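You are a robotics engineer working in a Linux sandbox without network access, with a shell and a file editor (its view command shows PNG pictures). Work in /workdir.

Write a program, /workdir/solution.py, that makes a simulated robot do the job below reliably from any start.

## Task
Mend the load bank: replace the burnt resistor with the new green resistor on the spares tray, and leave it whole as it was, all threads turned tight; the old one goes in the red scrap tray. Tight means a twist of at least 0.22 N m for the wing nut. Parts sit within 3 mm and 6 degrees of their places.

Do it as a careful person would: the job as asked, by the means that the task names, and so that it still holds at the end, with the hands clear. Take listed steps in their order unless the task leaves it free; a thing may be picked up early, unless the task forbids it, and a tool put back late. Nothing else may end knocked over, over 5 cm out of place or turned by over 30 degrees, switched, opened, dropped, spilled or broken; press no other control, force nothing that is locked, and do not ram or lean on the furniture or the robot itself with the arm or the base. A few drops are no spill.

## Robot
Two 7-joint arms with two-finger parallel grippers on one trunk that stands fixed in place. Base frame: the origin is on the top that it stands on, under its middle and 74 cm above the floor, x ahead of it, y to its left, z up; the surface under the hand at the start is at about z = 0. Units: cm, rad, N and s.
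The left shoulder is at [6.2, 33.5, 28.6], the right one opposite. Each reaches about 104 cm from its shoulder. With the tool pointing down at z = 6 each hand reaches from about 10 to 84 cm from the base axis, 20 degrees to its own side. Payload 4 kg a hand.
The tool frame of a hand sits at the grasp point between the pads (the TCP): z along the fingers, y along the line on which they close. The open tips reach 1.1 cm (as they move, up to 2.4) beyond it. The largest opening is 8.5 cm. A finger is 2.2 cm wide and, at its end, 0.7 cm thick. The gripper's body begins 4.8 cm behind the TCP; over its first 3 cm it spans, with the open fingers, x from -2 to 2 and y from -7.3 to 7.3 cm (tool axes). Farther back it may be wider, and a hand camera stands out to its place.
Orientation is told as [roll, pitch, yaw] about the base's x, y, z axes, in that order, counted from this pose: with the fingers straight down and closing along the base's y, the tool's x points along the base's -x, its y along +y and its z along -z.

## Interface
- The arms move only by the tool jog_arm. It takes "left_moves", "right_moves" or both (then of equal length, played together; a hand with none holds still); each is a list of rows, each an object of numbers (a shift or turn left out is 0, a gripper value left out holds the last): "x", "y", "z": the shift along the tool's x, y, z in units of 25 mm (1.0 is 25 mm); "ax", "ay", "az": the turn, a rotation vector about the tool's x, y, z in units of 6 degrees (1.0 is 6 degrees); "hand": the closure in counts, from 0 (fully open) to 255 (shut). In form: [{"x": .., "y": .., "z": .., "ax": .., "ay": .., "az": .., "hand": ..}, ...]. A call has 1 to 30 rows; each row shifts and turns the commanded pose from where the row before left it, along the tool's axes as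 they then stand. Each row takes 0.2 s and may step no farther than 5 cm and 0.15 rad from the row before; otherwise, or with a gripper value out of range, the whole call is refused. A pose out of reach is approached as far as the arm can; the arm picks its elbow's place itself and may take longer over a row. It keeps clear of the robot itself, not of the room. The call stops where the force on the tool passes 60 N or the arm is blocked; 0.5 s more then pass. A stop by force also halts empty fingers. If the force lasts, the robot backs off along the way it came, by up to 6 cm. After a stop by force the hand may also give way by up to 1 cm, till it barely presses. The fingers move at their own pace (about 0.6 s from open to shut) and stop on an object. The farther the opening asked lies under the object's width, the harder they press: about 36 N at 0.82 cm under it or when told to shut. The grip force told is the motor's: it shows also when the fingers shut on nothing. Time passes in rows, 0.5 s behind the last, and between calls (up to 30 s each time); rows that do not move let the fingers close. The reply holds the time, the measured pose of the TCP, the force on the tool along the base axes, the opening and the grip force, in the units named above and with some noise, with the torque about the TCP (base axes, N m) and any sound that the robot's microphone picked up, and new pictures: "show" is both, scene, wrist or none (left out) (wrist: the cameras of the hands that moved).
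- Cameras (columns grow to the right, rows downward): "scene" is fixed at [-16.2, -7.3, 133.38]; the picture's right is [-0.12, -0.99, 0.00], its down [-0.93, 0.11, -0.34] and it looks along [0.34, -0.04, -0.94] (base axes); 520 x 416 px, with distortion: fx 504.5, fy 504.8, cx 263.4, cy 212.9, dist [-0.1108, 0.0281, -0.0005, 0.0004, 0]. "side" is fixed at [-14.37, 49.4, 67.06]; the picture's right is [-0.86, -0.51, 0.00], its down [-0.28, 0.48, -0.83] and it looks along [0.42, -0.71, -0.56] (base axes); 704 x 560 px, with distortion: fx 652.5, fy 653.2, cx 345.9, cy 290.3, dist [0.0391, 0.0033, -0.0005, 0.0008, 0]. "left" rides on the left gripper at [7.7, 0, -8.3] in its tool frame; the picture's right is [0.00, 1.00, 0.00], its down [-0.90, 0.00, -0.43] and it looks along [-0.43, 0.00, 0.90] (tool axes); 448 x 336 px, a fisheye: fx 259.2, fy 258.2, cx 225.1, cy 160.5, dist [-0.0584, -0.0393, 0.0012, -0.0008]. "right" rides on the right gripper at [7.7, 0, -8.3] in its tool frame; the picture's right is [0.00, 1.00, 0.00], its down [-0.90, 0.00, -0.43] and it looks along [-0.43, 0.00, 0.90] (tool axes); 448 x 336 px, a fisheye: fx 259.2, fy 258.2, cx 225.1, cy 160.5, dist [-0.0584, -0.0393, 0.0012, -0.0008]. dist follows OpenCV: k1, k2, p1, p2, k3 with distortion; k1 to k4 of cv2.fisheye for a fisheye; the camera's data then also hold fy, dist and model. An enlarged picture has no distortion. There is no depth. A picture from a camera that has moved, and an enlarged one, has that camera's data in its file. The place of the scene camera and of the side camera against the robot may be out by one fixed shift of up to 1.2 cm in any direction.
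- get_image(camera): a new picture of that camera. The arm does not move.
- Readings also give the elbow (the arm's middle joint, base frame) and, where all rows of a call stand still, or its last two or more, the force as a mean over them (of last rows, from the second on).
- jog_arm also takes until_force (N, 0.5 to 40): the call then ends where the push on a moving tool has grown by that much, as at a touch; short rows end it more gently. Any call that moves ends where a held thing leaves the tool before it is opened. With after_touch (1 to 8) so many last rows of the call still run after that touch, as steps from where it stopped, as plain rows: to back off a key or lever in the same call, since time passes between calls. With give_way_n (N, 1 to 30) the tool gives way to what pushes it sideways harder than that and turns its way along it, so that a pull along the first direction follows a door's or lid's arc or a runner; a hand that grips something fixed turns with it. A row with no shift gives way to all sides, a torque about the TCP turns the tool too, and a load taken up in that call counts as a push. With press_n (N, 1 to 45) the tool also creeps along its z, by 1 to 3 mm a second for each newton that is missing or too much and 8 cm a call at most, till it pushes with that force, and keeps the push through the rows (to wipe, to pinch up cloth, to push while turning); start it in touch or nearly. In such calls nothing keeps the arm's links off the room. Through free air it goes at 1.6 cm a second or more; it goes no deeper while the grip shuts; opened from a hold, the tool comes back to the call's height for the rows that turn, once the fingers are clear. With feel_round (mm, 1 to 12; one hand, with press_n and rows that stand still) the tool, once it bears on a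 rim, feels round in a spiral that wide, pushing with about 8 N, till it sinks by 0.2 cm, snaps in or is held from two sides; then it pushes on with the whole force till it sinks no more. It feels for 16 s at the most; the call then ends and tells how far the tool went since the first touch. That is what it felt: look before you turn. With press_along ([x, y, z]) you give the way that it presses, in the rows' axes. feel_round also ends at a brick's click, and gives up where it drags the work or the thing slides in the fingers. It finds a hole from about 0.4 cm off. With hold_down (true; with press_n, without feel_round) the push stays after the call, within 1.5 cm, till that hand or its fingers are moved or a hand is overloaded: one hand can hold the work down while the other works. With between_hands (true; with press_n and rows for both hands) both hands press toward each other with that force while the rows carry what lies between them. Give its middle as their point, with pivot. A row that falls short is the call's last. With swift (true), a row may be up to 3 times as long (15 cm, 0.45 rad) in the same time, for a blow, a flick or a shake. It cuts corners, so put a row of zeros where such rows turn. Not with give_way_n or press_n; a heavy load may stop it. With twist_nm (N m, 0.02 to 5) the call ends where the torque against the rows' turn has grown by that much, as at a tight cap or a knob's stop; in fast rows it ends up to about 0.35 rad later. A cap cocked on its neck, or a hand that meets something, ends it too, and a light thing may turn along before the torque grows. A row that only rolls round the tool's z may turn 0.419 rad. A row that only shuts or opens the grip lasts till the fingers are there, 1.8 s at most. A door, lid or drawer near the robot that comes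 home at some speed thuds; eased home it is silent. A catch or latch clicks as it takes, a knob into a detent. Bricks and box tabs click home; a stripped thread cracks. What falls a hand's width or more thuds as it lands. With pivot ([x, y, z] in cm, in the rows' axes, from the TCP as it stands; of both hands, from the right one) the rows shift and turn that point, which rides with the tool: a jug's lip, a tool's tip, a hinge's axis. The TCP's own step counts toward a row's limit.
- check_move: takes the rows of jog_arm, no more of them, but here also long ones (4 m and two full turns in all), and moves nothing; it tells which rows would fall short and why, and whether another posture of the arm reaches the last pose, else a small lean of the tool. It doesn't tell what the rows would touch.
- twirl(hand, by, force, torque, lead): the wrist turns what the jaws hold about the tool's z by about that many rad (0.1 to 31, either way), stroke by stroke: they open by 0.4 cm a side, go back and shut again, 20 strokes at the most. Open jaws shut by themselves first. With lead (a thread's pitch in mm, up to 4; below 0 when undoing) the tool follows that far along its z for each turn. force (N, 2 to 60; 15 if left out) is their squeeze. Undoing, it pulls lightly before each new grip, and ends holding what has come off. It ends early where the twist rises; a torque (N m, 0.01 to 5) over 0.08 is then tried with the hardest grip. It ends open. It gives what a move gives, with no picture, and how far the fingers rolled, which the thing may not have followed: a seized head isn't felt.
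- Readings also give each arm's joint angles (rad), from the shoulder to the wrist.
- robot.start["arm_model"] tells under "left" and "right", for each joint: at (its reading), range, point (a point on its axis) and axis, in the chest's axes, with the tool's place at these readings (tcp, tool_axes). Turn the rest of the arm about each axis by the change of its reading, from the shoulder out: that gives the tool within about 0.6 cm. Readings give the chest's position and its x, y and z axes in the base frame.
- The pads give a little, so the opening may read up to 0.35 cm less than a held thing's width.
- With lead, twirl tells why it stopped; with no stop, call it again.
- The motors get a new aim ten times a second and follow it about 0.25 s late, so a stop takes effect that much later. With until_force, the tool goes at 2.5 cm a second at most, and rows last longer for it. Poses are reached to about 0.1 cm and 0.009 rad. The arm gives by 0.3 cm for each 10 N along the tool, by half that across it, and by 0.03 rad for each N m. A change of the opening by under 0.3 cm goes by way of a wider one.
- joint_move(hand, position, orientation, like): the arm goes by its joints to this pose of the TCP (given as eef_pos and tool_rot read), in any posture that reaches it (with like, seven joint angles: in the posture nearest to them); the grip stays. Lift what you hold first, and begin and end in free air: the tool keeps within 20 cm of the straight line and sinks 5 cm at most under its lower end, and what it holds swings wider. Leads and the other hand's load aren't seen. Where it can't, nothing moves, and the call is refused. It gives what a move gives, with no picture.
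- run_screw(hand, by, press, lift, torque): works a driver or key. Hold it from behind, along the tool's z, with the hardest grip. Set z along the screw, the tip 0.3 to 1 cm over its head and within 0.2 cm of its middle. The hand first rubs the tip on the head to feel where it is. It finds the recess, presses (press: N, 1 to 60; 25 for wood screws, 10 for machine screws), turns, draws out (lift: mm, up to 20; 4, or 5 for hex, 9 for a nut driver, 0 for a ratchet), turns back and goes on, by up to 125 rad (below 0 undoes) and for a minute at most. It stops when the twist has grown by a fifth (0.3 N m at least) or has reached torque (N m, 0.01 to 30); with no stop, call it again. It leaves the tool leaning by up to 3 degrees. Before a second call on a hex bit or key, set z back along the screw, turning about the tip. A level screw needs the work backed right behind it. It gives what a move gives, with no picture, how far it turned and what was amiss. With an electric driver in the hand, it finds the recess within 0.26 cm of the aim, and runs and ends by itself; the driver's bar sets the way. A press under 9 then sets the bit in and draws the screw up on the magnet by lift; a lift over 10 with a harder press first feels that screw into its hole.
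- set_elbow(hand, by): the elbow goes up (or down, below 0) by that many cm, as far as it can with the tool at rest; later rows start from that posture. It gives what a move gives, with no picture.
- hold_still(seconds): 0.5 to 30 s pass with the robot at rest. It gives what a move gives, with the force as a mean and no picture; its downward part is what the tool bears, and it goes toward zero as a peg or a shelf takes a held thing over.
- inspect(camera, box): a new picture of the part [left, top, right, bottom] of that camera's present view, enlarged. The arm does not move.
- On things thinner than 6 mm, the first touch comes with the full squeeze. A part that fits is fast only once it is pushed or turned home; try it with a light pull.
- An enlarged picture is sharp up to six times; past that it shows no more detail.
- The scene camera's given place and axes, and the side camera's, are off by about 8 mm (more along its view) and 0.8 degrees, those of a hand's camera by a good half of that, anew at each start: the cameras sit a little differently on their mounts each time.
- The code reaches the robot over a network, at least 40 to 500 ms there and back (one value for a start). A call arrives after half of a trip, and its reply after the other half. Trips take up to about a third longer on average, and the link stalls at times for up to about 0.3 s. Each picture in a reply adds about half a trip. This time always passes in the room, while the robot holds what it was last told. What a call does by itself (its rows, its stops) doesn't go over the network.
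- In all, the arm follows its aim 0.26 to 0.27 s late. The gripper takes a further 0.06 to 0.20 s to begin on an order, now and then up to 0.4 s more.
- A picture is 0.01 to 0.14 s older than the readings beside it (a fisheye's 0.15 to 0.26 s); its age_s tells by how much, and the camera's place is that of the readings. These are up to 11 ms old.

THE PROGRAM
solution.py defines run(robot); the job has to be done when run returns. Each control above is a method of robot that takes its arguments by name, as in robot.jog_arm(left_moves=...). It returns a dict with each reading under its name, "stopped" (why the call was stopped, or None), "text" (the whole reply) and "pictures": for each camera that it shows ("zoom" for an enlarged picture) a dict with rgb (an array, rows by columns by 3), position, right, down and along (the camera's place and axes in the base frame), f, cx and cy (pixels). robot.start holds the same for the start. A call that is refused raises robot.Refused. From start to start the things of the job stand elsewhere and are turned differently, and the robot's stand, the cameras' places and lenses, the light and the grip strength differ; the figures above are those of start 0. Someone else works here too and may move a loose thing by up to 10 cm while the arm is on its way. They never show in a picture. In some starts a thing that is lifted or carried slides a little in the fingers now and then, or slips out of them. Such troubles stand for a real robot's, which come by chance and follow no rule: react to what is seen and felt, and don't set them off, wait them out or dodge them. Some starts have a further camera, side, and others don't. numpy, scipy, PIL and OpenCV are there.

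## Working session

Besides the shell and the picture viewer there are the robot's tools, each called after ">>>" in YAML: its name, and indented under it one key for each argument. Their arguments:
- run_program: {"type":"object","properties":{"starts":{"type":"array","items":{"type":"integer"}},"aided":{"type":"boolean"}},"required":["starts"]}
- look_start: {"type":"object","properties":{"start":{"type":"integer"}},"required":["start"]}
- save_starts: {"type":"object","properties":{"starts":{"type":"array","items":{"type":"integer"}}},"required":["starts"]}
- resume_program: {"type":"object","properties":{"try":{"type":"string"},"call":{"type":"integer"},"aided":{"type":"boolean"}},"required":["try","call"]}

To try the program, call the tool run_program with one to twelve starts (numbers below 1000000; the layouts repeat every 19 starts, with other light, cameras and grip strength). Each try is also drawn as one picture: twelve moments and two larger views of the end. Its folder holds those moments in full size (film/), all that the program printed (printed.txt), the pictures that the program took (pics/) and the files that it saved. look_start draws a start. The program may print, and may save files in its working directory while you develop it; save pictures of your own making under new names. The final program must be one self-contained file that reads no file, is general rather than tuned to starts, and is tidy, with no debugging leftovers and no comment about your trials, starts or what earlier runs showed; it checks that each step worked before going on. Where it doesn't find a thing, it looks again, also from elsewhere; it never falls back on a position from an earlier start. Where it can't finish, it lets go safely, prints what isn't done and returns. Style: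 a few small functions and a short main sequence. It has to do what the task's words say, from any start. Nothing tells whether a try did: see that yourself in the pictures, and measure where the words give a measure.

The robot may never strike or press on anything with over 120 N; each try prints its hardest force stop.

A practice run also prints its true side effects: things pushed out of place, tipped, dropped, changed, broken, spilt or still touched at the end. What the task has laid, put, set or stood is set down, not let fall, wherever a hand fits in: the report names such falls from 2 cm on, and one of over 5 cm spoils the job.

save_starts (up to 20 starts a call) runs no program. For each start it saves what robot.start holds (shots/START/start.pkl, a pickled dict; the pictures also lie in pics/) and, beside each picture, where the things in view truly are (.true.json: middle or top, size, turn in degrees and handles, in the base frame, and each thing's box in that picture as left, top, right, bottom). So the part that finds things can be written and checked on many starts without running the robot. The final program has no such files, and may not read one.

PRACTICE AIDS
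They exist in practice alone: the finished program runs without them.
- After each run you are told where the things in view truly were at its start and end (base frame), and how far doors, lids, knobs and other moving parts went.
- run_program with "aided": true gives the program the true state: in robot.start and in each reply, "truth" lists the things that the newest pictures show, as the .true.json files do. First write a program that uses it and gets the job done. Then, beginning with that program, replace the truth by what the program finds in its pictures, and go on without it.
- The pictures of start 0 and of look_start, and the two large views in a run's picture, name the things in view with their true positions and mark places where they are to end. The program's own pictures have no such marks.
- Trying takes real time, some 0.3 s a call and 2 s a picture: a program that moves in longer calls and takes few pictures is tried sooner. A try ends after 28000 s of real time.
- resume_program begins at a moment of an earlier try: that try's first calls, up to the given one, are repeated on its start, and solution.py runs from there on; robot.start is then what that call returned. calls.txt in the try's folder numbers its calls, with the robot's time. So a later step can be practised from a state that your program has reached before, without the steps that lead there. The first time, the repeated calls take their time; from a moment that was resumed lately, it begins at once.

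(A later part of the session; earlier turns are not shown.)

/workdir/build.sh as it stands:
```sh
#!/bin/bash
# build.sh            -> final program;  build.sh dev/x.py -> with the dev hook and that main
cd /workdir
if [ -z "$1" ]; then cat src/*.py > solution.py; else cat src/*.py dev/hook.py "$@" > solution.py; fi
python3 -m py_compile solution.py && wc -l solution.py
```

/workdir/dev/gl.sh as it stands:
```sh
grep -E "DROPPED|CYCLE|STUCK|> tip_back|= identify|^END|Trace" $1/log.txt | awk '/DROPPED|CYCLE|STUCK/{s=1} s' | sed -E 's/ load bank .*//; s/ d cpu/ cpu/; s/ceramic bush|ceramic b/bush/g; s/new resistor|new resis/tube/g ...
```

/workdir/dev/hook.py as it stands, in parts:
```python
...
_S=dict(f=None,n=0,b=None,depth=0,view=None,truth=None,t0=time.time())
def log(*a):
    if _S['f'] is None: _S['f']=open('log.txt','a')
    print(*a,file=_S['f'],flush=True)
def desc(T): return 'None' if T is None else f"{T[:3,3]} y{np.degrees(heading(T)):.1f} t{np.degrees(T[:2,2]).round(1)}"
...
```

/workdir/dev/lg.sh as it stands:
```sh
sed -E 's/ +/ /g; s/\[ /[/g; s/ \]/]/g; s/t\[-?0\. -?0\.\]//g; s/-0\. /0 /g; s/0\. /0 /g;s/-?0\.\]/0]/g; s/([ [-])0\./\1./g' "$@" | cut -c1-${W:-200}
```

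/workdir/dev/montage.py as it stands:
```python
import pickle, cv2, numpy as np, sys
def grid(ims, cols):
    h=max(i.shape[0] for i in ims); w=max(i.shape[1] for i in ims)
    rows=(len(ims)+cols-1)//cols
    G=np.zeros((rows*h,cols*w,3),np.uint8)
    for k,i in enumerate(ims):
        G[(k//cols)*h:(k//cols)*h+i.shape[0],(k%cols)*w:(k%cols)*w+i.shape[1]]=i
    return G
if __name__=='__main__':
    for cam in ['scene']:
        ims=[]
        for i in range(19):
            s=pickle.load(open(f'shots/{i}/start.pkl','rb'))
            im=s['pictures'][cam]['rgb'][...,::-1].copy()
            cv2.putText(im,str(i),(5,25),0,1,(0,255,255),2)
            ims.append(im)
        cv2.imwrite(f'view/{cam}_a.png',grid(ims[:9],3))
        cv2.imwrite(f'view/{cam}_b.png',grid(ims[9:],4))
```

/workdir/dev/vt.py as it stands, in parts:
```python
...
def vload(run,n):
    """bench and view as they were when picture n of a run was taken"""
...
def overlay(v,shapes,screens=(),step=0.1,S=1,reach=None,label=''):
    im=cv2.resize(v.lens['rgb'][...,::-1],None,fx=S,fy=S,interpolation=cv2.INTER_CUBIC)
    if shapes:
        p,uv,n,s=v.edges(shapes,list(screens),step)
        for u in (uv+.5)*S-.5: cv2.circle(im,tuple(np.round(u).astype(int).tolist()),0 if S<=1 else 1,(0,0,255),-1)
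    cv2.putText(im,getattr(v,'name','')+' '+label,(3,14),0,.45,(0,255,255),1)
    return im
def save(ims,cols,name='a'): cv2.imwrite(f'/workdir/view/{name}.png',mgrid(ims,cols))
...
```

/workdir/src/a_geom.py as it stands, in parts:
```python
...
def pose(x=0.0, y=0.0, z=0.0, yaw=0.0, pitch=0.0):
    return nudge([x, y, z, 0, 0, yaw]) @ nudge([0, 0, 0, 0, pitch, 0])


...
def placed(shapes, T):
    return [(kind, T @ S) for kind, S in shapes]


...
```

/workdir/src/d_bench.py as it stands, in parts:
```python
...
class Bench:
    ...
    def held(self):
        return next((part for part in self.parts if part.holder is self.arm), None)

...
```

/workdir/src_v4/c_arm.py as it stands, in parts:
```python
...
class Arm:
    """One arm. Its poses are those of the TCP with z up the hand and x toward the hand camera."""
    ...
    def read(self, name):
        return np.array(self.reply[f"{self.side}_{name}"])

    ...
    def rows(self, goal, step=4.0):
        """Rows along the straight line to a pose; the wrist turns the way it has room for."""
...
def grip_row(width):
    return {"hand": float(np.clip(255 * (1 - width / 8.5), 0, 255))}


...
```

```bash
cd /workdir && cat > dev/slips.py <<'E'
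import os, resource
_rng=np.random.default_rng(int(os.getcwd().split('start')[-1])); _at=sorted(_rng.integers(0,800,3).tolist()); _cnt=[0]
def _truth(bench,part):
    name=part.name.replace('new','green'); R=bench.robot.get_image(camera='scene')['truth']+bench.robot.get_image(camera='right')['truth']
    return list({str(t['centre']):(t['centre'],t['yaw'],t['tilt']) for t in R if t['name']==name and norm(np.subtract(t['centre'][:2],bench.arm.pose[:2,3]))<25 and t['centre'][2]<17 and not (part is bench.bush and t['centre'][2] in (2.2,13.6))}.values())
_jog1=Arm.jog
def _j2(a,rows,**o):
    b=_S['b']; part=b.held() if a.hold and a is b.arm else None
    if part and _at and not part.tip and 'hand' not in rows[0] and abs(rows[0].get('x',0))+abs(rows[0].get('y',0))+abs(rows[0].get('z',0))>.02:
        k=max(_at[0]-_cnt[0],0); _cnt[0]+=len(rows)
        if k<len(rows)-2:
            _at.pop(0)
            if k:
                stopped=_jog1(a,rows[:k],**o)
                if stopped: _at.insert(0,_cnt[0]+10); return stopped
            hold,a.hold=a.hold,0; desc0=desc(part.pose)
            a.reply=b.robot.jog_arm(right_moves=[dict(rows[k],**grip_row(hold+1.2)),rows[k+1],{},{}]); a.reply=b.robot.jog_arm(right_moves=[grip_row(part.width-1)]); a.hold=hold
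            b.robot.hold_still(seconds=2); log('DROPPED',part.name,desc0,_truth(b,part),'w',a.read('grip_width'))
            if a.read('grip_width')>hold-.5: log('DROPPED but held again')
            return _jog1(a,[{}]) or _jog1(a,rows[k+2:],**o)
    return _jog1(a,rows,**o)
Arm.jog=_j2
_run1=run
def run(robot):
    log('START',_at); _run1(robot); log('CYCLE rows',_cnt,_at,'MEM',resource.getrusage(0).ru_maxrss//1024)
E
./build.sh dev/slips.py
```

```text
1457 solution.py
```

>>> run_program:
  starts: [115,116,117,118,120,122,123,125,128,130]
  aided: true

```text
start 115: the program ran to its end; ended at 1468 s after 603 calls; force stops 0; side effects: none; picture: runs/023_start115/film.png
truly, at the start (base frame, cm): load bank base middle [22.8, -11.7, 8.4], turned -90.0 degrees; ceramic bush middle [22.8, -7.5, 2.2], turned -90.0 degrees; green resistor middle [22.1, -7.5, 7.9], turned -90.0 degrees; ceramic bush middle [22.8, -7.5, 13.6], turned -90.0 degrees; ceramic bush middle [22.8, -15.9, 2.2], turned -90.0 degrees; green resistor middle [35.0, -48.5, 5.5], turned -18.0 degrees; ceramic bush middle [22.8, -15.9, 13.6], turned -90.0 degrees; clamp bar middle [22.8, -11.7, 15.0], turned -90.0 degrees; wing nut middle [22.8, -7.5, 16.4], turned -90.0 degrees; wing nut middle [22.8, -15.9, 16.4], turned -90.0 degrees; burnt resistor middle [22.1, -15.9, 7.9], turned -90.0 degrees; red scrap tray inside top [19.3, 12.6, 0.5], turned -61.0 degrees; load bank leaflet middle [53.0, -16.0, 13.3], turned -90.0 degrees; green banana plug middle [47.2, 9.6, 1.2], turned -90.0 degrees; green patch lead middle [57.7, 11.6, 0.8]; green banana plug middle [47.2, 13.6, 1.2], turned -90.0 degrees
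truly, at the end (base frame, cm): load bank base middle [22.7, -11.7, 8.4], turned -90.0 degrees; ceramic bush middle [22.7, -7.5, 2.2], turned -90.0 degrees; green resistor middle [22.0, -7.5, 7.9], turned -90.0 degrees; ceramic bush middle [22.7, -7.5, 13.6], turned -90.0 degrees; ceramic bush middle [22.7, -16.0, 2.2], turned -90.0 degrees; green resistor middle [22.1, -16.0, 7.9], turned 90.0 degrees; ceramic bush middle [22.8, -16.0, 13.6], turned -89.0 degrees; clamp bar middle [22.7, -11.7, 15.0], turned -90.0 degrees; wing nut middle [22.7, -7.5, 16.4], turned 29.0 degrees; wing nut middle [22.7, -15.9, 16.4], turned -45.0 degrees; burnt resistor middle [18.5, 12.6, 6.0], turned -62.0 degrees; red scrap tray inside top [19.3, 12.6, 0.5], turned -61.0 degrees; grey t-shirt middle [40.9, 46.0, 2.9]; red scrap tray middle [19.3, 12.6, 1.8], turned -61.0 degrees; load bank leaflet middle [53.0, -16.0, 13.3], turned -90.0 degrees; red banana plug middle [47.2, 28.8, 1.2], turned -90.0 degrees
install: the new resistor does not go into its place
install: the part slipped out of the fingers
install: the part slipped out of the fingers
END 1467.5

start 116: the program ran to its end; ended at 1154 s after 478 calls; force stops 0; side effects: none; picture: runs/023_start116/film.png
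truly, at the start (base frame, cm): load bank base middle [16.3, -12.6, 8.4], turned -135.0 degrees; ceramic bush middle [19.3, -9.6, 2.2], turned -135.0 degrees; green resistor middle [18.8, -9.1, 7.9], turned -135.0 degrees; ceramic bush middle [19.3, -9.6, 13.6], turned -135.0 degrees; ceramic bush middle [13.4, -15.5, 2.2], turned -135.0 degrees; green resistor middle [24.8, -50.1, 5.5], turned -39.0 degrees; ceramic bush middle [13.4, -15.5, 13.6], turned -135.0 degrees; clamp bar middle [16.3, -12.6, 15.0], turned -135.0 degrees; wing nut middle [19.3, -9.6, 16.4], turned -135.0 degrees; wing nut middle [13.4, -15.5, 16.4], turned -135.0 degrees; burnt resistor middle [12.9, -15.1, 7.9], turned -135.0 degrees; red scrap tray inside top [24.7, 13.6, 0.5], turned -105.0 degrees; load bank leaflet middle [52.8, -15.9, 13.3], turned -86.0 degrees; white banana plug middle [47.2, -56.8, 1.2], turned -90.0 degrees; blue banana plug middle [47.2, -53.2, 1.2], turned -90.0 degrees; white banana plug middle [47.2, -60.8, 1.2], turned -90.0 degrees
truly, at the end (base frame, cm): load bank base middle [16.3, -12.5, 8.4], turned -135.0 degrees; ceramic bush middle [19.3, -9.5, 2.2], turned -135.0 degrees; green resistor middle [18.8, -9.0, 7.9], turned -135.0 degrees; ceramic bush middle [19.3, -9.5, 13.6], turned -135.0 degrees; ceramic bush middle [13.4, -15.5, 2.2], turned -136.0 degrees; green resistor middle [13.0, -15.0, 7.9], turned -135.0 degrees; ceramic bush middle [13.4, -15.5, 13.6], turned -135.0 degrees; clamp bar middle [16.3, -12.6, 15.0], turned -136.0 degrees; wing nut middle [19.3, -9.6, 16.4], turned 89.0 degrees; wing nut middle [28.3, -22.4, 0.7], turned -135.0 degrees; burnt resistor middle [25.2, 14.4, 6.0], turned 158.0 degrees; red scrap tray inside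 top [24.7, 13.6, 0.5], turned -105.0 degrees; grey t-shirt middle [40.9, 46.0, 2.9]; load bank leaflet middle [52.8, -15.9, 13.3], turned -86.0 degrees; spares tray middle [19.3, -38.3, 1.1], turned -97.0 degrees; yellow banana plug middle [47.2, -41.6, 1.2], turned -90.0 degrees
set_aside: the part slipped out of the fingers
set_aside: the part slipped out of the fingers
set_aside: the part slipped out of the fingers
install: the part slipped out of the fingers
screw_on: the hand cannot get at the wing nut
screw_on: the hand cannot get at the wing nut
screw_on: the hand cannot get at the wing nut
screw_on: the hand cannot get at the wing nut
not done: screw_on wing nut
not done: tighten wing nut
not done: tighten wing nut
END 1154.4

start 117: the program ran to its end; ended at 1253 s after 492 calls; force stops 0; side effects: none; picture: runs/023_start117/film.png
truly, at the start (base frame, cm): load bank base middle [31.2, -13.8, 8.4], turned -35.0 degrees; ceramic bush middle [27.8, -11.4, 2.2], turned -35.0 degrees; green resistor middle [27.4, -11.9, 7.9], turned -35.0 degrees; ceramic bush middle [27.8, -11.4, 13.6], turned -35.0 degrees; ceramic bush middle [34.6, -16.2, 2.2], turned -35.0 degrees; green resistor middle [25.3, -40.1, 5.5], turned -42.0 degrees; ceramic bush middle [34.6, -16.2, 13.6], turned -35.0 degrees; clamp bar middle [31.2, -13.8, 15.0], turned -35.0 degrees; wing nut middle [27.8, -11.4, 16.4], turned -35.0 degrees; wing nut middle [34.6, -16.2, 16.4], turned -35.0 degrees; burnt resistor middle [34.2, -16.8, 7.9], turned -35.0 degrees; red scrap tray inside top [21.6, 24.3, 0.5], turned -74.0 degrees; load bank leaflet middle [53.0, -6.0, 13.3], turned -90.0 degrees; green banana plug middle [47.2, 19.6, 1.2], turned -90.0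 degrees; green banana plug middle [47.2, 23.6, 1.2], turned -90.0 degrees; green patch lead middle [57.7, 21.6, 0.8]
truly, at the end (base frame, cm): load bank base middle [31.2, -13.8, 8.4], turned -36.0 degrees; ceramic bush middle [27.8, -11.4, 2.2], turned -36.0 degrees; green resistor middle [27.4, -11.9, 7.9], turned -36.0 degrees; ceramic bush middle [27.8, -11.4, 13.6], turned -36.0 degrees; ceramic bush middle [34.6, -16.2, 2.2], turned -36.0 degrees; green resistor middle [34.3, -16.9, 7.9], turned -36.0 degrees; ceramic bush middle [34.7, -16.2, 13.6], turned 15.0 degrees; clamp bar middle [31.1, -13.8, 15.0], turned -36.0 degrees; wing nut middle [27.8, -11.4, 16.4], turned -51.0 degrees; wing nut middle [34.6, -16.2, 16.4], turned -25.0 degrees; burnt resistor middle [21.1, 24.3, 6.0], turned -61.0 degrees; red scrap tray inside top [21.6, 24.3, 0.5], turned -74.0 degrees; grey t-shirt middle [40.9, 56.0, 2.9]; load bank leaflet middle [53.3, -6.1, 13.3], turned -91.0 degrees; spares tray middle [24.5, -30.0, 1.1], turned -90.0 degrees; red banana plug middle [47.2, 38.8, 1.2], turned -90.0 degrees
set_aside: the part slipped out of the fingers
set_aside: the part slipped out of the fingers
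screw_on: the fingers do not hold the wing nut
END 1252.7

start 118: the program ran to its end; ended at 596 s after 219 calls; force stops 0; side effects: bank burnt was dropped, not set down; burnt resistor was let fall 22 cm into its place; picture: runs/023_start118/film.png
truly, at the start (base frame, cm): load bank base middle [28.2, -17.2, 8.4], turned -108.0 degrees; ceramic bush middle [29.5, -13.2, 2.2], turned -108.0 degrees; green resistor middle [28.8, -13.0, 7.9], turned -108.0 degrees; ceramic bush middle [29.5, -13.2, 13.6], turned -108.0 degrees; ceramic bush middle [26.9, -21.2, 2.2], turned -108.0 degrees; green resistor middle [26.0, -49.3, 5.5], turned 153.0 degrees; ceramic bush middle [26.9, -21.2, 13.6], turned -108.0 degrees; clamp bar middle [28.2, -17.2, 15.0], turned -108.0 degrees; wing nut middle [29.5, -13.2, 16.4], turned -108.0 degrees; wing nut middle [26.9, -21.2, 16.4], turned -108.0 degrees; burnt resistor middle [26.2, -21.0, 7.9], turned -108.0 degrees; red scrap tray inside top [23.5, 15.7, 0.5], turned -120.0 degrees; load bank leaflet middle [53.0, -16.0, 13.3], turned -90.0 degrees; green banana plug middle [47.2, 9.6, 1.2], turned -90.0 degrees; green patch lead middle [57.7, 11.6, 0.8]; yellow banana plug middle [47.2, -41.6, 1.2], turned -90.0 degrees
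truly, at the end (base frame, cm): load bank base middle [28.2, -17.2, 8.4], turned -108.0 degrees; ceramic bush middle [29.5, -13.2, 2.2], turned -108.0 degrees; green resistor middle [28.8, -12.9, 7.9], turned -110.0 degrees; ceramic bush middle [29.5, -13.2, 13.6], turned -110.0 degrees; ceramic bush middle [26.9, -21.3, 2.2], turned -108.0 degrees; green resistor middle [26.0, -49.3, 5.5], turned 153.0 degrees; ceramic bush middle [16.2, -9.5, 0.9], turned -97.0 degrees; clamp bar middle [32.6, -37.6, 0.5], turned 125.0 degrees; wing nut middle [34.1, -1.5, 0.9], turned 104.0 degrees; wing nut middle [23.1, -1.0, 0.7], turned -87.0 degrees; burnt resistor middle [22.1, -10.3, 2.3], turned -176.0 degrees; red scrap tray inside top [23.5, 15.7, 0.5], turned -120.0 degrees; grey t-shirt middle [40.9, 46.0, 2.9]; load bank leaflet middle [53.0, -16.0, 13.3], turned -90.0 degrees; spares tray middle [18.5, -38.2, 1.1], turned -96.0 degrees; red banana plug middle [47.2, 28.8, 1.2], turned -90.0 degrees
scrap: the part slipped out of the fingers
scrap: the hand cannot get at the burnt resistor
scrap: the hand cannot get at the burnt resistor
scrap: the hand cannot get at the burnt resistor
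not done: scrap burnt resistor
not done: install new resistor
not done: install ceramic bush
not done: install clamp bar
not done: screw_on wing nut
not done: tighten wing nut
not done: screw_on wing nut
not done: tighten wing nut
not done: tighten wing nut
END 596.2

start 120: the program ran to its end; ended at 1170 s after 505 calls; force stops 0; side effects: none; picture: runs/023_start120/film.png
truly, at the start (base frame, cm): load bank base middle [23.9, -12.3, 8.4], turned -68.0 degrees; ceramic bush middle [22.4, -8.4, 2.2], turned -68.0 degrees; green resistor middle [21.7, -8.7, 7.9], turned -68.0 degrees; ceramic bush middle [22.4, -8.4, 13.6], turned -68.0 degrees; ceramic bush middle [25.5, -16.2, 2.2], turned -68.0 degrees; green resistor middle [36.1, -39.4, 5.5], turned 75.0 degrees; ceramic bush middle [25.5, -16.2, 13.6], turned -68.0 degrees; clamp bar middle [23.9, -12.3, 15.0], turned -68.0 degrees; wing nut middle [22.4, -8.4, 16.4], turned -68.0 degrees; wing nut middle [25.5, -16.2, 16.4], turned -68.0 degrees; burnt resistor middle [24.8, -16.5, 7.9], turned -68.0 degrees; red scrap tray inside top [18.5, 14.9, 0.5], turned -91.0 degrees; load bank leaflet middle [53.0, -11.0, 13.3], turned -90.0 degrees; green banana plug middle [47.2, 14.6, 1.2], turned -90.0 degrees; green banana plug middle [47.2, 18.6, 1.2], turned -90.0 degrees; spares tray middle [22.4, -35.0, 1.1], turned -101.0 degrees
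truly, at the end (base frame, cm): load bank base middle [23.9, -12.3, 8.4], turned -69.0 degrees; ceramic bush middle [22.3, -8.4, 2.2], turned -69.0 degrees; green resistor middle [21.7, -8.7, 7.9], turned -69.0 degrees; ceramic bush middle [22.3, -8.4, 13.6], turned -69.0 degrees; ceramic bush middle [25.3, -16.3, 2.2], turned -69.0 degrees; green resistor middle [24.6, -16.5, 7.9], turned -69.0 degrees; ceramic bush middle [25.3, -16.3, 13.6], turned -25.0 degrees; clamp bar middle [23.9, -12.3, 15.0], turned -69.0 degrees; wing nut middle [22.3, -8.4, 16.4], turned 42.0 degrees; wing nut middle [25.4, -16.2, 16.4], turned -54.0 degrees; burnt resistor middle [18.3, 14.7, 6.0], turned -15.0 degrees; red scrap tray inside top [18.5, 14.9, 0.5], turned -91.0 degrees; grey t-shirt middle [40.9, 51.0, 2.9]; load bank leaflet middle [53.0, -11.0, 13.3], turned -90.0 degrees; red banana plug middle [47.2, 33.8, 1.2], turned -90.0 degrees; red scrap tray middle [18.5, 14.9, 1.8], turned -91.0 degrees
set_aside: the part slipped out of the fingers
set_aside: the part slipped out of the fingers
END 1169.7

start 122: the program ran to its end; ended at 1817 s after 490 calls; force stops 0; side effects: none; picture: runs/023_start122/film.png
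truly, at the start (base frame, cm): load bank base middle [20.8, -7.6, 8.4], turned -83.0 degrees; ceramic bush middle [20.3, -3.4, 2.2], turned -83.0 degrees; green resistor middle [19.6, -3.5, 7.9], turned -83.0 degrees; ceramic bush middle [20.3, -3.4, 13.6], turned -83.0 degrees; ceramic bush middle [21.4, -11.8, 2.2], turned -83.0 degrees; green resistor middle [25.3, -38.8, 5.5], turned -116.0 degrees; ceramic bush middle [21.4, -11.8, 13.6], turned -83.0 degrees; clamp bar middle [20.8, -7.6, 15.0], turned -83.0 degrees; wing nut middle [20.3, -3.4, 16.4], turned -83.0 degrees; wing nut middle [21.4, -11.8, 16.4], turned -83.0 degrees; burnt resistor middle [20.7, -11.9, 7.9], turned -83.0 degrees; red scrap tray inside top [20.7, 17.9, 0.5], turned -80.0 degrees; load bank leaflet middle [52.9, -5.5, 13.3], turned -92.0 degrees; green banana plug middle [47.2, 19.6, 1.2], turned -90.0 degrees; green banana plug middle [47.2, 23.6, 1.2], turned -90.0 degrees; yellow banana plug middle [47.2, -31.6, 1.2], turned -90.0 degrees
truly, at the end (base frame, cm): load bank base middle [20.8, -7.6, 8.4], turned -82.0 degrees; ceramic bush middle [20.1, -3.4, 2.2], turned -82.0 degrees; green resistor middle [19.4, -3.5, 7.9], turned -82.0 degrees; ceramic bush middle [20.1, -3.4, 13.6], turned -82.0 degrees; ceramic bush middle [21.4, -11.6, 2.2], turned -82.0 degrees; green resistor middle [20.7, -11.7, 7.9], turned -82.0 degrees; ceramic bush middle [21.4, -11.6, 13.6], turned -82.0 degrees; clamp bar middle [20.7, -7.5, 15.0], turned -81.0 degrees; wing nut middle [18.4, -7.7, 2.2], turned 99.0 degrees; wing nut middle [32.6, 0.1, 0.9], turned 51.0 degrees; burnt resistor middle [20.5, 17.5, 6.0], turned -16.0 degrees; red scrap tray inside top [20.7, 17.9, 0.5],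 turned -80.0 degrees; grey t-shirt middle [40.9, 56.0, 2.9]; spares tray middle [25.8, -28.5, 1.1], turned -91.0 degrees; red banana plug middle [47.2, 38.8, 1.2], turned -90.0 degrees; red banana plug middle [47.2, 34.8, 1.2], turned -90.0 degrees
set_aside: the part slipped out of the fingers
screw_on: the part slipped out of the fingers
screw_on: the part slipped out of the fingers
screw_on: the wing nut cannot be found
screw_on: the hand cannot get at the wing nut
not done: screw_on wing nut
not done: tighten wing nut
not done: screw_on wing nut
not done: tighten wing nut
not done: tighten wing nut
END 1817.1

start 123: the program ran to its end; ended at 1600 s after 629 calls; force stops 0; side effects: none; picture: runs/023_start123/film.png
truly, at the start (base frame, cm): load bank base middle [22.7, -11.1, 8.4], turned -29.0 degrees; ceramic bush middle [19.0, -9.0, 2.2], turned -29.0 degrees; green resistor middle [18.7, -9.6, 7.9], turned -29.0 degrees; ceramic bush middle [19.0, -9.0, 13.6], turned -29.0 degrees; ceramic bush middle [26.4, -13.1, 2.2], turned -29.0 degrees; green resistor middle [37.6, -26.6, 5.5], turned -44.0 degrees; ceramic bush middle [26.4, -13.1, 13.6], turned -29.0 degrees; clamp bar middle [22.7, -11.1, 15.0], turned -29.0 degrees; wing nut middle [19.0, -9.0, 16.4], turned -29.0 degrees; wing nut middle [26.4, -13.1, 16.4], turned -29.0 degrees; burnt resistor middle [26.0, -13.8, 7.9], turned -29.0 degrees; red scrap tray inside top [23.6, 16.7, 0.5], turned -99.0 degrees; load bank leaflet middle [53.0, -11.0, 13.3], turned -90.0 degrees; green banana plug middle [47.2, 14.6, 1.2], turned -90.0 degrees; green patch lead middle [57.7, 16.6, 0.8]; green banana plug middle [47.2, 18.6, 1.2], turned -90.0 degrees
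truly, at the end (base frame, cm): load bank base middle [22.9, -11.2, 8.4], turned -31.0 degrees; ceramic bush middle [19.3, -9.0, 2.2], turned -31.0 degrees; green resistor middle [19.0, -9.6, 7.9], turned -31.0 degrees; ceramic bush middle [19.3, -9.0, 13.6], turned -31.0 degrees; ceramic bush middle [26.5, -13.3, 2.2], turned -32.0 degrees; green resistor middle [26.1, -13.9, 7.9], turned -33.0 degrees; ceramic bush middle [26.6, -13.3, 13.6], turned -32.0 degrees; clamp bar middle [23.0, -11.3, 15.0], turned -31.0 degrees; wing nut middle [19.3, -9.0, 16.4], turned -147.0 degrees; wing nut middle [26.5, -13.4, 16.4], turned -134.0 degrees; burnt resistor middle [23.5, 16.4, 6.0], turned -18.0 degrees; red scrap tray inside top [23.6, 16.7, 0.5], turned -99.0 degrees; grey t-shirt middle [40.9, 51.0, 2.9]; red banana plug middle [47.2, 33.8, 1.2], turned -90.0 degrees; spares tray middle [20.1, -33.3, 1.1], turned -69.0 degrees; load bank leaflet middle [53.0, -11.0, 13.3], turned -90.0 degrees
set_aside: the part slipped out of the fingers
install: the part slipped out of the fingers
install: the part slipped out of the fingers
screw_on: the wing nut does not go into its place
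screw_on: the arm cannot change its posture: it found no way there; nothing moved
END 1600.0

start 125: the program ran to its end; ended at 513 s after 167 calls; force stops 0; side effects: none; picture: runs/023_start125/film.png
truly, at the start (base frame, cm): load bank base middle [21.2, -14.3, 8.4], turned -57.0 degrees; ceramic bush middle [18.9, -10.8, 2.2], turned -57.0 degrees; green resistor middle [18.3, -11.1, 7.9], turned -57.0 degrees; ceramic bush middle [18.9, -10.8, 13.6], turned -57.0 degrees; ceramic bush middle [23.5, -17.8, 2.2], turned -57.0 degrees; green resistor middle [12.9, -41.7, 5.5], turned -13.0 degrees; ceramic bush middle [23.5, -17.8, 13.6], turned -57.0 degrees; clamp bar middle [21.2, -14.3, 15.0], turned -57.0 degrees; wing nut middle [18.9, -10.8, 16.4], turned -57.0 degrees; wing nut middle [23.5, -17.8, 16.4], turned -57.0 degrees; burnt resistor middle [22.9, -18.2, 7.9], turned -57.0 degrees; red scrap tray inside top [20.8, 9.6, 0.5], turned -122.0 degrees; load bank leaflet middle [53.0, -16.0, 13.3], turned -90.0 degrees; blue banana plug middle [47.2, -53.2, 1.2], turned -90.0 degrees; blue banana plug middle [47.2, -49.2, 1.2], turned -90.0 degrees; white banana plug middle [47.2, -56.8, 1.2], turned -90.0 degrees
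truly, at the end (base frame, cm): load bank base middle [21.2, -14.3, 8.4], turned -57.0 degrees; ceramic bush middle [18.9, -10.8, 2.2], turned -57.0 degrees; green resistor middle [18.3, -11.1, 7.9], turned -57.0 degrees; ceramic bush middle [18.9, -10.8, 13.6], turned -57.0 degrees; ceramic bush middle [23.5, -17.8, 2.2], turned -57.0 degrees; green resistor middle [12.9, -41.7, 5.5], turned -13.0 degrees; ceramic bush middle [23.5, -17.8, 13.6], turned -57.0 degrees; clamp bar middle [21.2, -14.3, 15.0], turned -57.0 degrees; wing nut middle [29.7, -22.5, 0.9], turned 75.0 degrees; wing nut middle [32.6, -3.0, 0.9], turned 49.0 degrees; burnt resistor middle [22.9, -18.2, 7.9], turned -57.0 degrees; red scrap tray inside top [20.8, 9.6, 0.5], turned -122.0 degrees; grey t-shirt middle [40.9, 46.0, 2.9]; spares tray middle [25.1, -38.6, 1.1], turned -73.0 degrees; load bank leaflet middle [53.0, -16.0, 13.3], turned -90.0 degrees; yellow banana plug middle [47.2, -41.6, 1.2], turned -90.0 degrees
set_aside: the part slipped out of the fingers
set_aside: the hand cannot get at the wing nut
set_aside: the hand cannot get at the wing nut
set_aside: the hand cannot get at the wing nut
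not done: set_aside wing nut
not done: set_aside clamp bar
not done: set_aside ceramic bush
not done: scrap burnt resistor
not done: install new resistor
not done: install ceramic bush
not done: install clamp bar
not done: screw_on wing nut
not done: tighten wing nut
not done: screw_on wing nut
not done: tighten wing nut
not done: tighten wing nut
END 513.1

start 128: the program ran to its end; ended at 1319 s after 452 calls; force stops 0; side effects: bank bar was dropped, not set down; picture: runs/023_start128/film.png
truly, at the start (base frame, cm): load bank base middle [16.3, -12.8, 8.4], turned -95.0 degrees; ceramic bush middle [16.7, -8.6, 2.2], turned -95.0 degrees; green resistor middle [16.0, -8.6, 7.9], turned -95.0 degrees; ceramic bush middle [16.7, -8.6, 13.6], turned -95.0 degrees; ceramic bush middle [16.0, -17.0, 2.2], turned -95.0 degrees; green resistor middle [26.8, -17.2, 5.5], turned -7.0 degrees; ceramic bush middle [16.0, -17.0, 13.6], turned -95.0 degrees; clamp bar middle [16.3, -12.8, 15.0], turned -95.0 degrees; wing nut middle [16.7, -8.6, 16.4], turned -95.0 degrees; wing nut middle [16.0, -17.0, 16.4], turned -95.0 degrees; burnt resistor middle [15.3, -16.9, 7.9], turned -95.0 degrees; red scrap tray inside top [19.9, 23.8, 0.5], turned -105.0 degrees; load bank leaflet middle [53.0, -6.0, 13.3], turned -90.0 degrees; white banana plug middle [47.2, -50.8, 1.2], turned -90.0 degrees; white banana plug middle [47.2, -46.8, 1.2], turned -90.0 degrees; blue banana plug middle [47.2, -43.2, 1.2], turned -90.0 degrees
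truly, at the end (base frame, cm): load bank base middle [16.3, -12.8, 8.4], turned -95.0 degrees; ceramic bush middle [16.7, -8.6, 2.2], turned -95.0 degrees; green resistor middle [16.0, -8.6, 7.9], turned -95.0 degrees; ceramic bush middle [16.7, -8.6, 13.6], turned -95.0 degrees; ceramic bush middle [16.0, -17.0, 2.2], turned -95.0 degrees; green resistor middle [15.4, -16.9, 7.9], turned -94.0 degrees; ceramic bush middle [16.1, -17.0, 13.6], turned -96.0 degrees; clamp bar middle [24.6, -14.0, 1.1], turned -106.0 degrees; wing nut middle [21.9, 3.0, 0.9], turned 78.0 degrees; wing nut middle [31.0, -6.0, 0.9], turned 46.0 degrees; burnt resistor middle [19.5, 24.5, 6.0], turned -106.0 degrees; red scrap tray inside top [19.9, 23.8, 0.5], turned -105.0 degrees; white banana plug middle [47.2, -46.8, 1.2], turned -90.0 degrees; blue banana plug middle [47.2, -43.2, 1.2], turned -90.0 degrees; white banana plug middle [47.2, -50.8, 1.2], turned -90.0 degrees; blue banana plug middle [47.2, -39.2, 1.2], turned -90.0 degrees
install: the part slipped out of the fingers
install: the part slipped out of the fingers
install: the part slipped out of the fingers
install: the clamp bar cannot be found
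not done: install clamp bar
not done: screw_on wing nut
not done: tighten wing nut
not done: screw_on wing nut
not done: tighten wing nut
not done: tighten wing nut
END 1318.8

start 130: the program ran to its end; ended at 1544 s after 611 calls; force stops 0; side effects: bank burnt was dropped, not set down; burnt resistor was let fall 20 cm into its place; picture: runs/023_start130/film.png
truly, at the start (base frame, cm): load bank base middle [16.8, -13.8, 8.4], turned -154.0 degrees; ceramic bush middle [20.5, -12.0, 2.2], turned -154.0 degrees; green resistor middle [20.2, -11.4, 7.9], turned -154.0 degrees; ceramic bush middle [20.5, -12.0, 13.6], turned -154.0 degrees; ceramic bush middle [13.0, -15.7, 2.2], turned -154.0 degrees; green resistor middle [36.6, -32.6, 5.5], turned 74.0 degrees; ceramic bush middle [13.0, -15.7, 13.6], turned -154.0 degrees; clamp bar middle [16.8, -13.8, 15.0], turned -154.0 degrees; wing nut middle [20.5, -12.0, 16.4], turned -154.0 degrees; wing nut middle [13.0, -15.7, 16.4], turned -154.0 degrees; burnt resistor middle [12.7, -15.1, 7.9], turned -154.0 degrees; red scrap tray inside top [23.4, 8.6, 0.5], turned -115.0 degrees; load bank leaflet middle [53.0, -16.0, 13.3], turned -90.0 degrees; white banana plug middle [47.2, -60.8, 1.2], turned -90.0 degrees; white banana plug middle [47.2, -56.8, 1.2], turned -90.0 degrees; blue banana plug middle [47.2, -53.2, 1.2], turned -90.0 degrees
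truly, at the end (base frame, cm): load bank base middle [16.7, -13.9, 8.4], turned -154.0 degrees; ceramic bush middle [20.5, -12.0, 2.2], turned -154.0 degrees; green resistor middle [20.2, -11.4, 7.9], turned -154.0 degrees; ceramic bush middle [20.5, -12.0, 13.6], turned -154.0 degrees; ceramic bush middle [12.9, -15.7, 2.2], turned -154.0 degrees; green resistor middle [12.7, -15.0, 7.9], turned -153.0 degrees; ceramic bush middle [12.9, -15.7, 13.6], turned 161.0 degrees; clamp bar middle [16.7, -13.8, 15.0], turned -154.0 degrees; wing nut middle [20.5, -12.0, 16.4], turned -46.0 degrees; wing nut middle [13.0, -15.7, 16.4], turned 63.0 degrees; burnt resistor middle [25.2, 3.3, 4.4], turned 171.0 degrees; red scrap tray inside top [23.9, 7.8, 0.5], turned -112.0 degrees; grey t-shirt middle [40.9, 46.0, 2.9]; red scrap tray middle [23.9, 7.8, 1.8], turned -112.0 degrees; load bank leaflet middle [53.0, -16.0, 13.3], turned -90.0 degrees; red banana plug middle [47.2, 28.8, 1.2], turned -90.0 degrees
scrap: the part slipped out of the fingers
scrap: the part slipped out of the fingers
install: the fingers do not hold the ceramic bush
screw_on: the part slipped out of the fingers
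END 1544.1
```

```bash
cd /workdir; sed -i 's/DROPPED|CYCLE|STUCK|> tip_back/DROPPED|STUCK|> tip_back/' dev/gl.sh; for s in 115 116 117 118 120 122 123 125 128 130; do echo "=== $s"; W=150 bash dev/gl.sh runs/023_start$s | awk '!/False/ || n++<2'; done
```

```text
=== 115
DROPPED bar [33.98 -18.01 .64] y-105.7 t[-.1 .2] [([34.1, -18.0, .5], -106.0, 0)] w 2.2
DROPPED but held again
679.6 STUCK in mount tube: the tube does not go into its place tube [19.3, -9.3, 24.2] y-96.0 t31
DROPPED tube [32.26 20.98 15.91] y-69.6 t[.2 -.3] [([37.1, 22.9, 1.6], 152.0, 90)] w 2.91
709.7 = identify tube -> False
735.5 = identify tube -> True form 1 at [36.5 23.1 0] y62.0  d 
769.9 > tip_back tube
815.9 = identify tube -> True form 0 at [32.46 -35.27 0] y-35.4  d 
DROPPED tube [22.96 -15.86 16.1] y-.2 t[-.1 .3] [([22.1, -7.5, 7.9], -90.0, 0), ([23.4, -15.8, 7.9], -84.0, 180)] w 2.9
END 1467.5 real 2977
=== 116
DROPPED bar [16.26 -12.53 14.5] y-134.9  [([16.3, -12.5, 15.0], -135.0, 0)] w 1.18
DROPPED bar [32.55 -32.69 13.56] y-179.9 t[.3 0] [([32.7, -32.7, .5], 180.0, 0)] w 1.19
506.1 = identify bar -> True form 0 at [32.64 -32.71 0] y-.4  d 
DROPPED tube [33.31 -28.79 19.23] y-67.9 t[6.4 -2.5] [] w 2.9
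651.8 = identify tube -> False
682.6 = identify tube -> True form 1 at [35.92 -16.75 0] y-71.9  d 
720.9 > tip_back tube
763.6 = identify tube -> True form 0 at [30.91 -15.49 0] y-154.4  d 
1116.6 = identify nut -> True form 1 at [28.59 -22.69 0] y-45.6  d 
1144.8 STUCK in choose_grip nut: the hand cannot get at the nut nut [28.3, -22.4, .7] y-135.0 t90
END 1154.4 real 2164
=== 117
DROPPED nut [21.98 1.52 6.67] y65.0 t[.1 0] [([22.0, 1.5, .9], 66.0, 0), ([31.0, 6.0, .9], 57.0, 0)] w .34
437.8 = identify nut -> True form 0 at [22. 1.56 0] y66.7  d 
DROPPED bush [34.18 -3. 18.12] y-41.9 t[.2 .1] [([34.3, -3.0, .9], -42.0, 180)] w 3.37
560.0 = identify bush -> True form 0 at [34.21 -2.95 0] y0.0  d 
947.5 STUCK in grasp nut: the fingers do not hold the nut nut [40.6, 4.9, .9] y60.0 t0
969.8 = identify nut -> False
1012.2 = identify nut -> True form 0 at [40.53 4.94 0] y59.4  d 
END 1252.7 real 2506
=== 118
DROPPED burnt resistor [26.55 -17.87 19.05] y170.5 t[.1 -.1] [([22.1, -10.3, 2.3], -176.0, 98)] w 2.92
552.5 = identify burnt resistor -> False
574.6 = identify burnt resistor -> True form 1 at [22.5 -9.87 0] y-76.0  d 
589.4 STUCK in choose_grip burnt resistor: the hand cannot get at the burnt resistor burnt res [22.1, -10.3, 2.3] y-176.0 t98
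END 596.2 real 1272
=== 120
DROPPED bush [25.38 -16.18 13.09] y-68.6 t[0 .1] [] w 3.38
DROPPED bush [33.94 -5.93 3.56] y-45.3 t[.2 0] [([34.0, -6.0, .9], -46.0, 180)] w 3.36
565.1 = identify bush -> True form 0 at [34. -6. 0] y0.0  d 
END 1169.7 real 2237
=== 122
DROPPED bar [20.75 -7.77 15.35] y-82.5 t[-.1 0] [([20.9, -7.6, 15.0], -82.0, 0)] w 1.19
DROPPED nut [20.28 -3.5 17.2] y97.9 t[0 -.2] [([32.6, .1, .9], 51.0, 0)] w .41
DROPPED nut [18.2 -7.8 19.28] y-82.1 t[-.3 .4] [([18.4, -7.7, 2.2], 99.0, 0), ([32.6, .1, .9], 51.0, 0)] w .39
815.7 = identify nut -> False
1787.5 STUCK in seek nut: the nut cannot be found nut [18.4, -7.7, 2.2] y99.0 t0
1815.1 STUCK in choose_grip nut: the hand cannot get at the nut nut [18.4, -7.7, 2.2] y99.0 t0
END 1817.1 real 3353
=== 123
DROPPED nut [30.79 -5.83 19.53] y63.3 t[0 -.1] [([19.0, -9.0, 16.4], -29.0, 0), ([31.9, -4.0, .9], 58.0, 0)] w .37
300.4 = identify nut -> True form 0 at [31.91 -3.95 0] y57.9  d 
DROPPED bush [26.51 -13.31 17.2] y-30.4 t[-.3 1.5] [] w 3.45
DROPPED bar [32.59 -43.6 .81] y-67.0  [([32.6, -43.6, .5], -67.0, 0)] w 1.21
890.1 = identify bar -> True form 0 at [32.55 -43.59 -.1] y-67.0 t[3.7 1.7] d 
979.6 STUCK in mount nut: the nut does not go into its place nut [18.0, -13.4, 20.4] y120.0 t0
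1244.8 STUCK in mount nut: the arm cannot change its posture: it found no way there; nothing moved nut [24.2, -9.0, 31.2] y14.0 t1
END 1600.0 real 3184
=== 125
DROPPED nut [28.67 -21.29 19.47] y77.5 t[-.3 0] [([29.7, -22.5, .9], 75.0, 0), ([32.6, -3.0, .9], 49.0, 0)] w .4
435.2 = identify nut -> False
475.5 = identify nut -> True form 0 at [29.65 -22.56 0] y-105.6  d 
506.4 STUCK in choose_grip nut: the hand cannot get at the nut nut [29.7, -22.5, .9] y75.0 t0
END 513.1 real 1152
=== 128
DROPPED bar [32.41 7.37 19.55] y-123.1 t[.1 .3] [([30.2, 5.0, .5], -125.0, 0)] w 1.21
713.6 = identify bar -> True form 0 at [30.04 4.94 .08] y54.9 t[-1.3 .8] d 
DROPPED bar [27.65 1.83 19.41] y59.3 t[-1.2 .3] [([26.9, .1, .5], -125.0, 0)] w 1.19
760.1 = identify bar -> True form 0 at [25.17 -2.22 0] y54.7  d 
DROPPED bar [18.33 -10.68 19.51] y72.9 t[0 .1] [([24.6, -14.0, 1.1], -106.0, 90)] w 1.19
806.8 = identify bar -> False
1308.5 STUCK in seek bar: the bar cannot be found bar [24.6, -14.0, 1.1] y-106.0 t90
END 1318.8 real 2406
=== 130
DROPPED burnt resistor [12.92 -15.79 5.88] y116.3 t[-.1 0] [([12.7, -15.1, 7.9], -156.0, 0)] w 2.93
DROPPED burnt resistor [20.36 2. 19.] y81.1  [([25.2, 3.3, 4.4], 171.0, 73)] w 2.89
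595.6 = identify burnt resistor -> False
672.6 = identify burnt resistor -> True form 1 at [24.31 3.09 0] y-75.6  d 
766.5 STUCK in grasp bush: the fingers do not hold the bush bush [30.3, -12.7, .9] y134.0 t180
791.9 = identify bush -> False
812.2 = identify bush -> True form 0 at [30.14 -12.69 0] y0.0  d 
DROPPED nut [28.02 -6.74 19.31] y69.5 t[-.2 .1] [([27.2, -7.2, .9], -111.0, 0), ([29.6, -21.0, .9], -154.0, 0)] w .35
991.3 = identify nut -> True form 0 at [27.02 -7.27 0] y68.6  d 
END 1544.1 real 3039
```

```bash
cd /workdir && awk '$1>600 && $1<700 || f{print; f=($1<690)} ' runs/023_start115/log.txt | sed -n '/> install new/,/DROPPED/p' | grep -v "fit v.*recognise" | sed -E 's/ load bank .*//; s/new resistor|new resis/tube/g; s/ cpu .*//' | W=185 bash dev/lg.sh | head -60
```

```text
607.6 > install tube
607.6 > grasp tube
 608.9 rjog1 [19.02 12.66 32.9] y74.3 t[-.1 .1] F=[.5 0 -.4] Mz=0.03 w=5.83 
608.9 = choose_grip tube -> [0 0 10.8] y134.2  form 0 at [35.11 -47.85 0] y-108.4  d [0 0 0] y-.0 
 612.6 rjog11 [33.71 -20.79 32.82] y23.7 t[-.1 -.2] F=[.9 0 .2] Mz=0.01 w=5.83 
 615.3 rjog9 [34.94 -48.2 23.07] y25.5 t[-.2 .1] F=[-.6 0 -.2] Mz=-.01 w=5.83 
615.3 = examine tube -> True form 0 at [35.09 -47.91 0] y-108.3  d [.06 0 0] y0.0 
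 625.5 rjog25 {'until_force': 4.0} [35.01 -47.7 10.91] y26.0 t[-.1 -.1] F=[-.1 -.6 .4] Mz=0.0 w=5.83 
 626.6 settle 1.1s miss [-.02 .05 -.01] F=[-.1 -.1 -.5]
 627.9 rjog1 [35.08 -47.88 10.81] y25.9 t[-.2 .1] F=[.7 -.4 .4] Mz=-.04 w=3.89 
 true grasp tube [35.0, -48.5, 5.5] y-18.0 t0
627.9 > lift tube
 629.7 rjog6 {'until_force': 7} [35.17 -47.84 13.3] y25.9 t[-.2 .1] F=[-.4 -.6 -1.2] Mz=-.03 w=3.89 
629.7 > mount tube
 631.6 rjog6 [35.07 -47.79 30.05] y25.9 t[-.1 -.1] F=[-.4 -1.1 -2.1] Mz=-.01 w=3.89 
 633.7 rjog7 [35.3 -25.9 29.97] y66.3 t[-.1 0] F=[.3 -.2 -2.3] Mz=0.0 w=3.83 
 637.4 rjog15 [21.59 -11.41 29.99] y-45.7 t[.2 .4] F=[.1 .7 -2.] Mz=0.0 w=3.83 
637.4 = examine
 fit v48 sight_held n4 seen .54 d [.21 .03 -.01] y0.5 t[-1.7 .6]
637.4 = sight_held tube -> True form 0 at [21.85 -11.9 19.17] y-179.5 t[-.6 1.8] d [-.32 .43 -.01] y0.5 t[.8 -1.6] local [.51 -.08 -10.82] y-133.8 t[-1.6 .4]
 641.2 rjog3 [22.57 -15.83 28.16] y-46.1 t[.8 -1.6] F=[-1.2 1.8 -2.3] Mz=0.0 w=3.83 
 644.2 rjog28 {'until_force': 4.0} [22.74 -15.63 23.88] y-46.1 t[.5 -1.1] F=[.4 .7 -2.] Mz=0.0 w=3.83 stopped in row 11 (right hand): the force on the tool changed by as much as was ask
 true lower tube [20.8, -14.3, 17.7] y-94.0 t25
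644.2 = lower tube -> True form 0 at [22.93 -15.84 13.05] y-179.9 t[-.2 .3] d [-.22 -.11 -4.28] y0.0 t[.2 -.4] local [.51 -.08 -10.82] y-133.8 t[-1.6 .4]
 FR ["right joints allow a turn about the tool's z of: [1.571, -6.283]", 'the right tool went since the first touch: [-1.4, 1.32, -4.87]']
 653.5 rjog2 {'press_n': 8, 'feel_round': 3, 'press_along': [.02099845653403382, .006998399402800934, .9997550136053268]} [21.24 -14.26 18.41] y-46.8 t[7.1 -5.6] F=[0 .6 -1.8] Mz=-.01 w
 FR ["right joints allow a turn about the tool's z of: [1.745, -6.283]", 'the right tool went since the first touch: [-.26, -.49, -.81]', 'stopped in row 2 (right hand): it sank and bea
 666.5 rjog2 {'press_n': 8, 'feel_round': 3, 'press_along': [.15635581227524784, -.023702543477125415, .9874163505839182]} [21.04 -14.76 12.25] y-43.5 t[7.5 -6.] F=[-1.2 .6 -2.5] Mz=0.0
666.5 > lift tube
 675.1 rjog36 {'until_force': 7} [21.05 -14.81 30.05] y-43.5 t[7.4 -5.9] F=[-.8 .1 -1.6] Mz=-.03 w=3.83 
 676.3 rjog3 [21.63 -11.2 29.99] y-46.0 t[1.1 -1.4] F=[-.3 .3 -1.7] Mz=0.0 w=3.83 
676.3 = examine
 fit v50 sight_held n4 seen .15 d [.19 .24 .01] y-.7 t[-.3 .1]
676.3 = sight_held tube -> False form 0 at [21.71 -11.36 19.16] y-179.8 t[.3 0] d [0 0 0] y-.0  local [.51 -.08 -10.82] y-133.8 t[-1.6 .4]
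679.6 = examine
 fit v52 sight_held n4 seen .19 d [.14 .18 .02] y-.9 t[-.5 -.8]
679.6 = sight_held tube -> False form 0 at [21.71 -11.23 19.2] y179.7 t[-.2 .1] d [0 0 0] y-.0  local [.51 -.08 -10.82] y-133.8 t[-1.6 .4]
679.6 STUCK in mount tube: the tube does not go into its place tube [19.3, -9.3, 24.2] y-96.0 t31
679.6 > recover tube
679.6 > lift tube
679.6 > park tube
 690.0 rjog15 [32.33 20.79 30.09] y64.2 t[1.4 .8] F=[-.6 0 -.9] Mz=0.01 w=3.83 
690.0 = sight_held tube -> False form 0 at [32.36 21.05 19.26] y-69.6 t[.3 -.4] d [0 0 0] y0.0  local [.51 -.08 -10.82] y-133.8 t[-1.6 .4]
 693.4 rjog7 {'until_force': 4.0} [32.21 20.73 26.74] y64.2 t[1.3 .9] F=[-.5 .4 -2.2] Mz=0.01 w=3.83 
```

```bash
cd /workdir && sed -n '/^1116.6 = identify/,/STUCK/p' runs/023_start116/log.txt | grep -v "fit v" | sed -E 's/ load bank .*//; s/ cpu .*//' | W=170 bash dev/lg.sh | head -20; echo; sed -n '/^475.5 = identify/,/STUCK/p' runs/023_start125/log.txt | grep -v "fit v" | sed -E 's/ load bank .*//; s/ cpu .*//' | W=170 bash dev/lg.sh | head -24
```

```text
1116.6 = identify wing nut -> True form 1 at [28.59 -22.69 0] y-45.6  d 
1116.6 = seek wing nut -> None form 1 at [28.59 -22.69 0] y-45.6  d [-2.88 -.58 0] y-70.8 
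 1144.8 rjog1 [31.03 -27.12 33.15] y-32.2 t[.2 -.1] F=[.7 0 .3] Mz=-.01 w=5.42 
1144.8 STUCK in choose_grip wing nut: the hand cannot get at the wing nut wing nut [28.3, -22.4, .7] y-135.0 t90

475.5 = identify wing nut -> True form 0 at [29.65 -22.56 0] y-105.6  d 
475.5 = seek wing nut -> None form 0 at [29.65 -22.56 0] y-105.6  d [-2.79 2.95 0] y-105.6 
475.5 > set_aside wing nut
475.5 > grasp wing nut
 506.4 rjog1 [30.14 -28.58 32.91] y-35.2 t[-.1 -.3] F=[.6 .6 -1.3] Mz=0.0 w=4.63 
506.4 STUCK in choose_grip wing nut: the hand cannot get at the wing nut wing nut [29.7, -22.5, .9] y75.0 t0
```

```bash
cd /workdir && cat > dev/t38.py <<'E'
from vt import *
ims=[]
for n in (48,50):
    b,v=vload('023_start115',n); p=b.spare; ims.append(overlay(v,placed(p.body,p.pose),step=.3)); print(desc(p.pose),[t for t in v.truth if t['name']=='green resistor' and t['centre'][2]>12])
b,v=vload('023_start115',47); ims.append(overlay(v,None))
save([cv2.resize(i,(500,500)) for i in ims],3)
E
OMP_NUM_THREADS=1 python3 dev/t38.py
```

```text
[ 21.529 -11.466  19.18 ] yaw -179.97 tilt [0.205 0.2  ] [{'name': 'green resistor', 'centre': [21.1, -11.7, 23.1], 'size': [4.0, 5.4, 11.0], 'yaw': -91.0, 'tilt': 1, 'foot_top_z': [17.5, 28.7]}]
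[ 21.712 -11.358  19.16 ] yaw -179.77 tilt [0.338 0.047] [{'name': 'green resistor', 'centre': [19.3, -9.5, 24.1], 'size': [4.0, 5.4, 11.0], 'yaw': -95.0, 'tilt': 32, 'foot_top_z': [17.7, 30.5]}]
```

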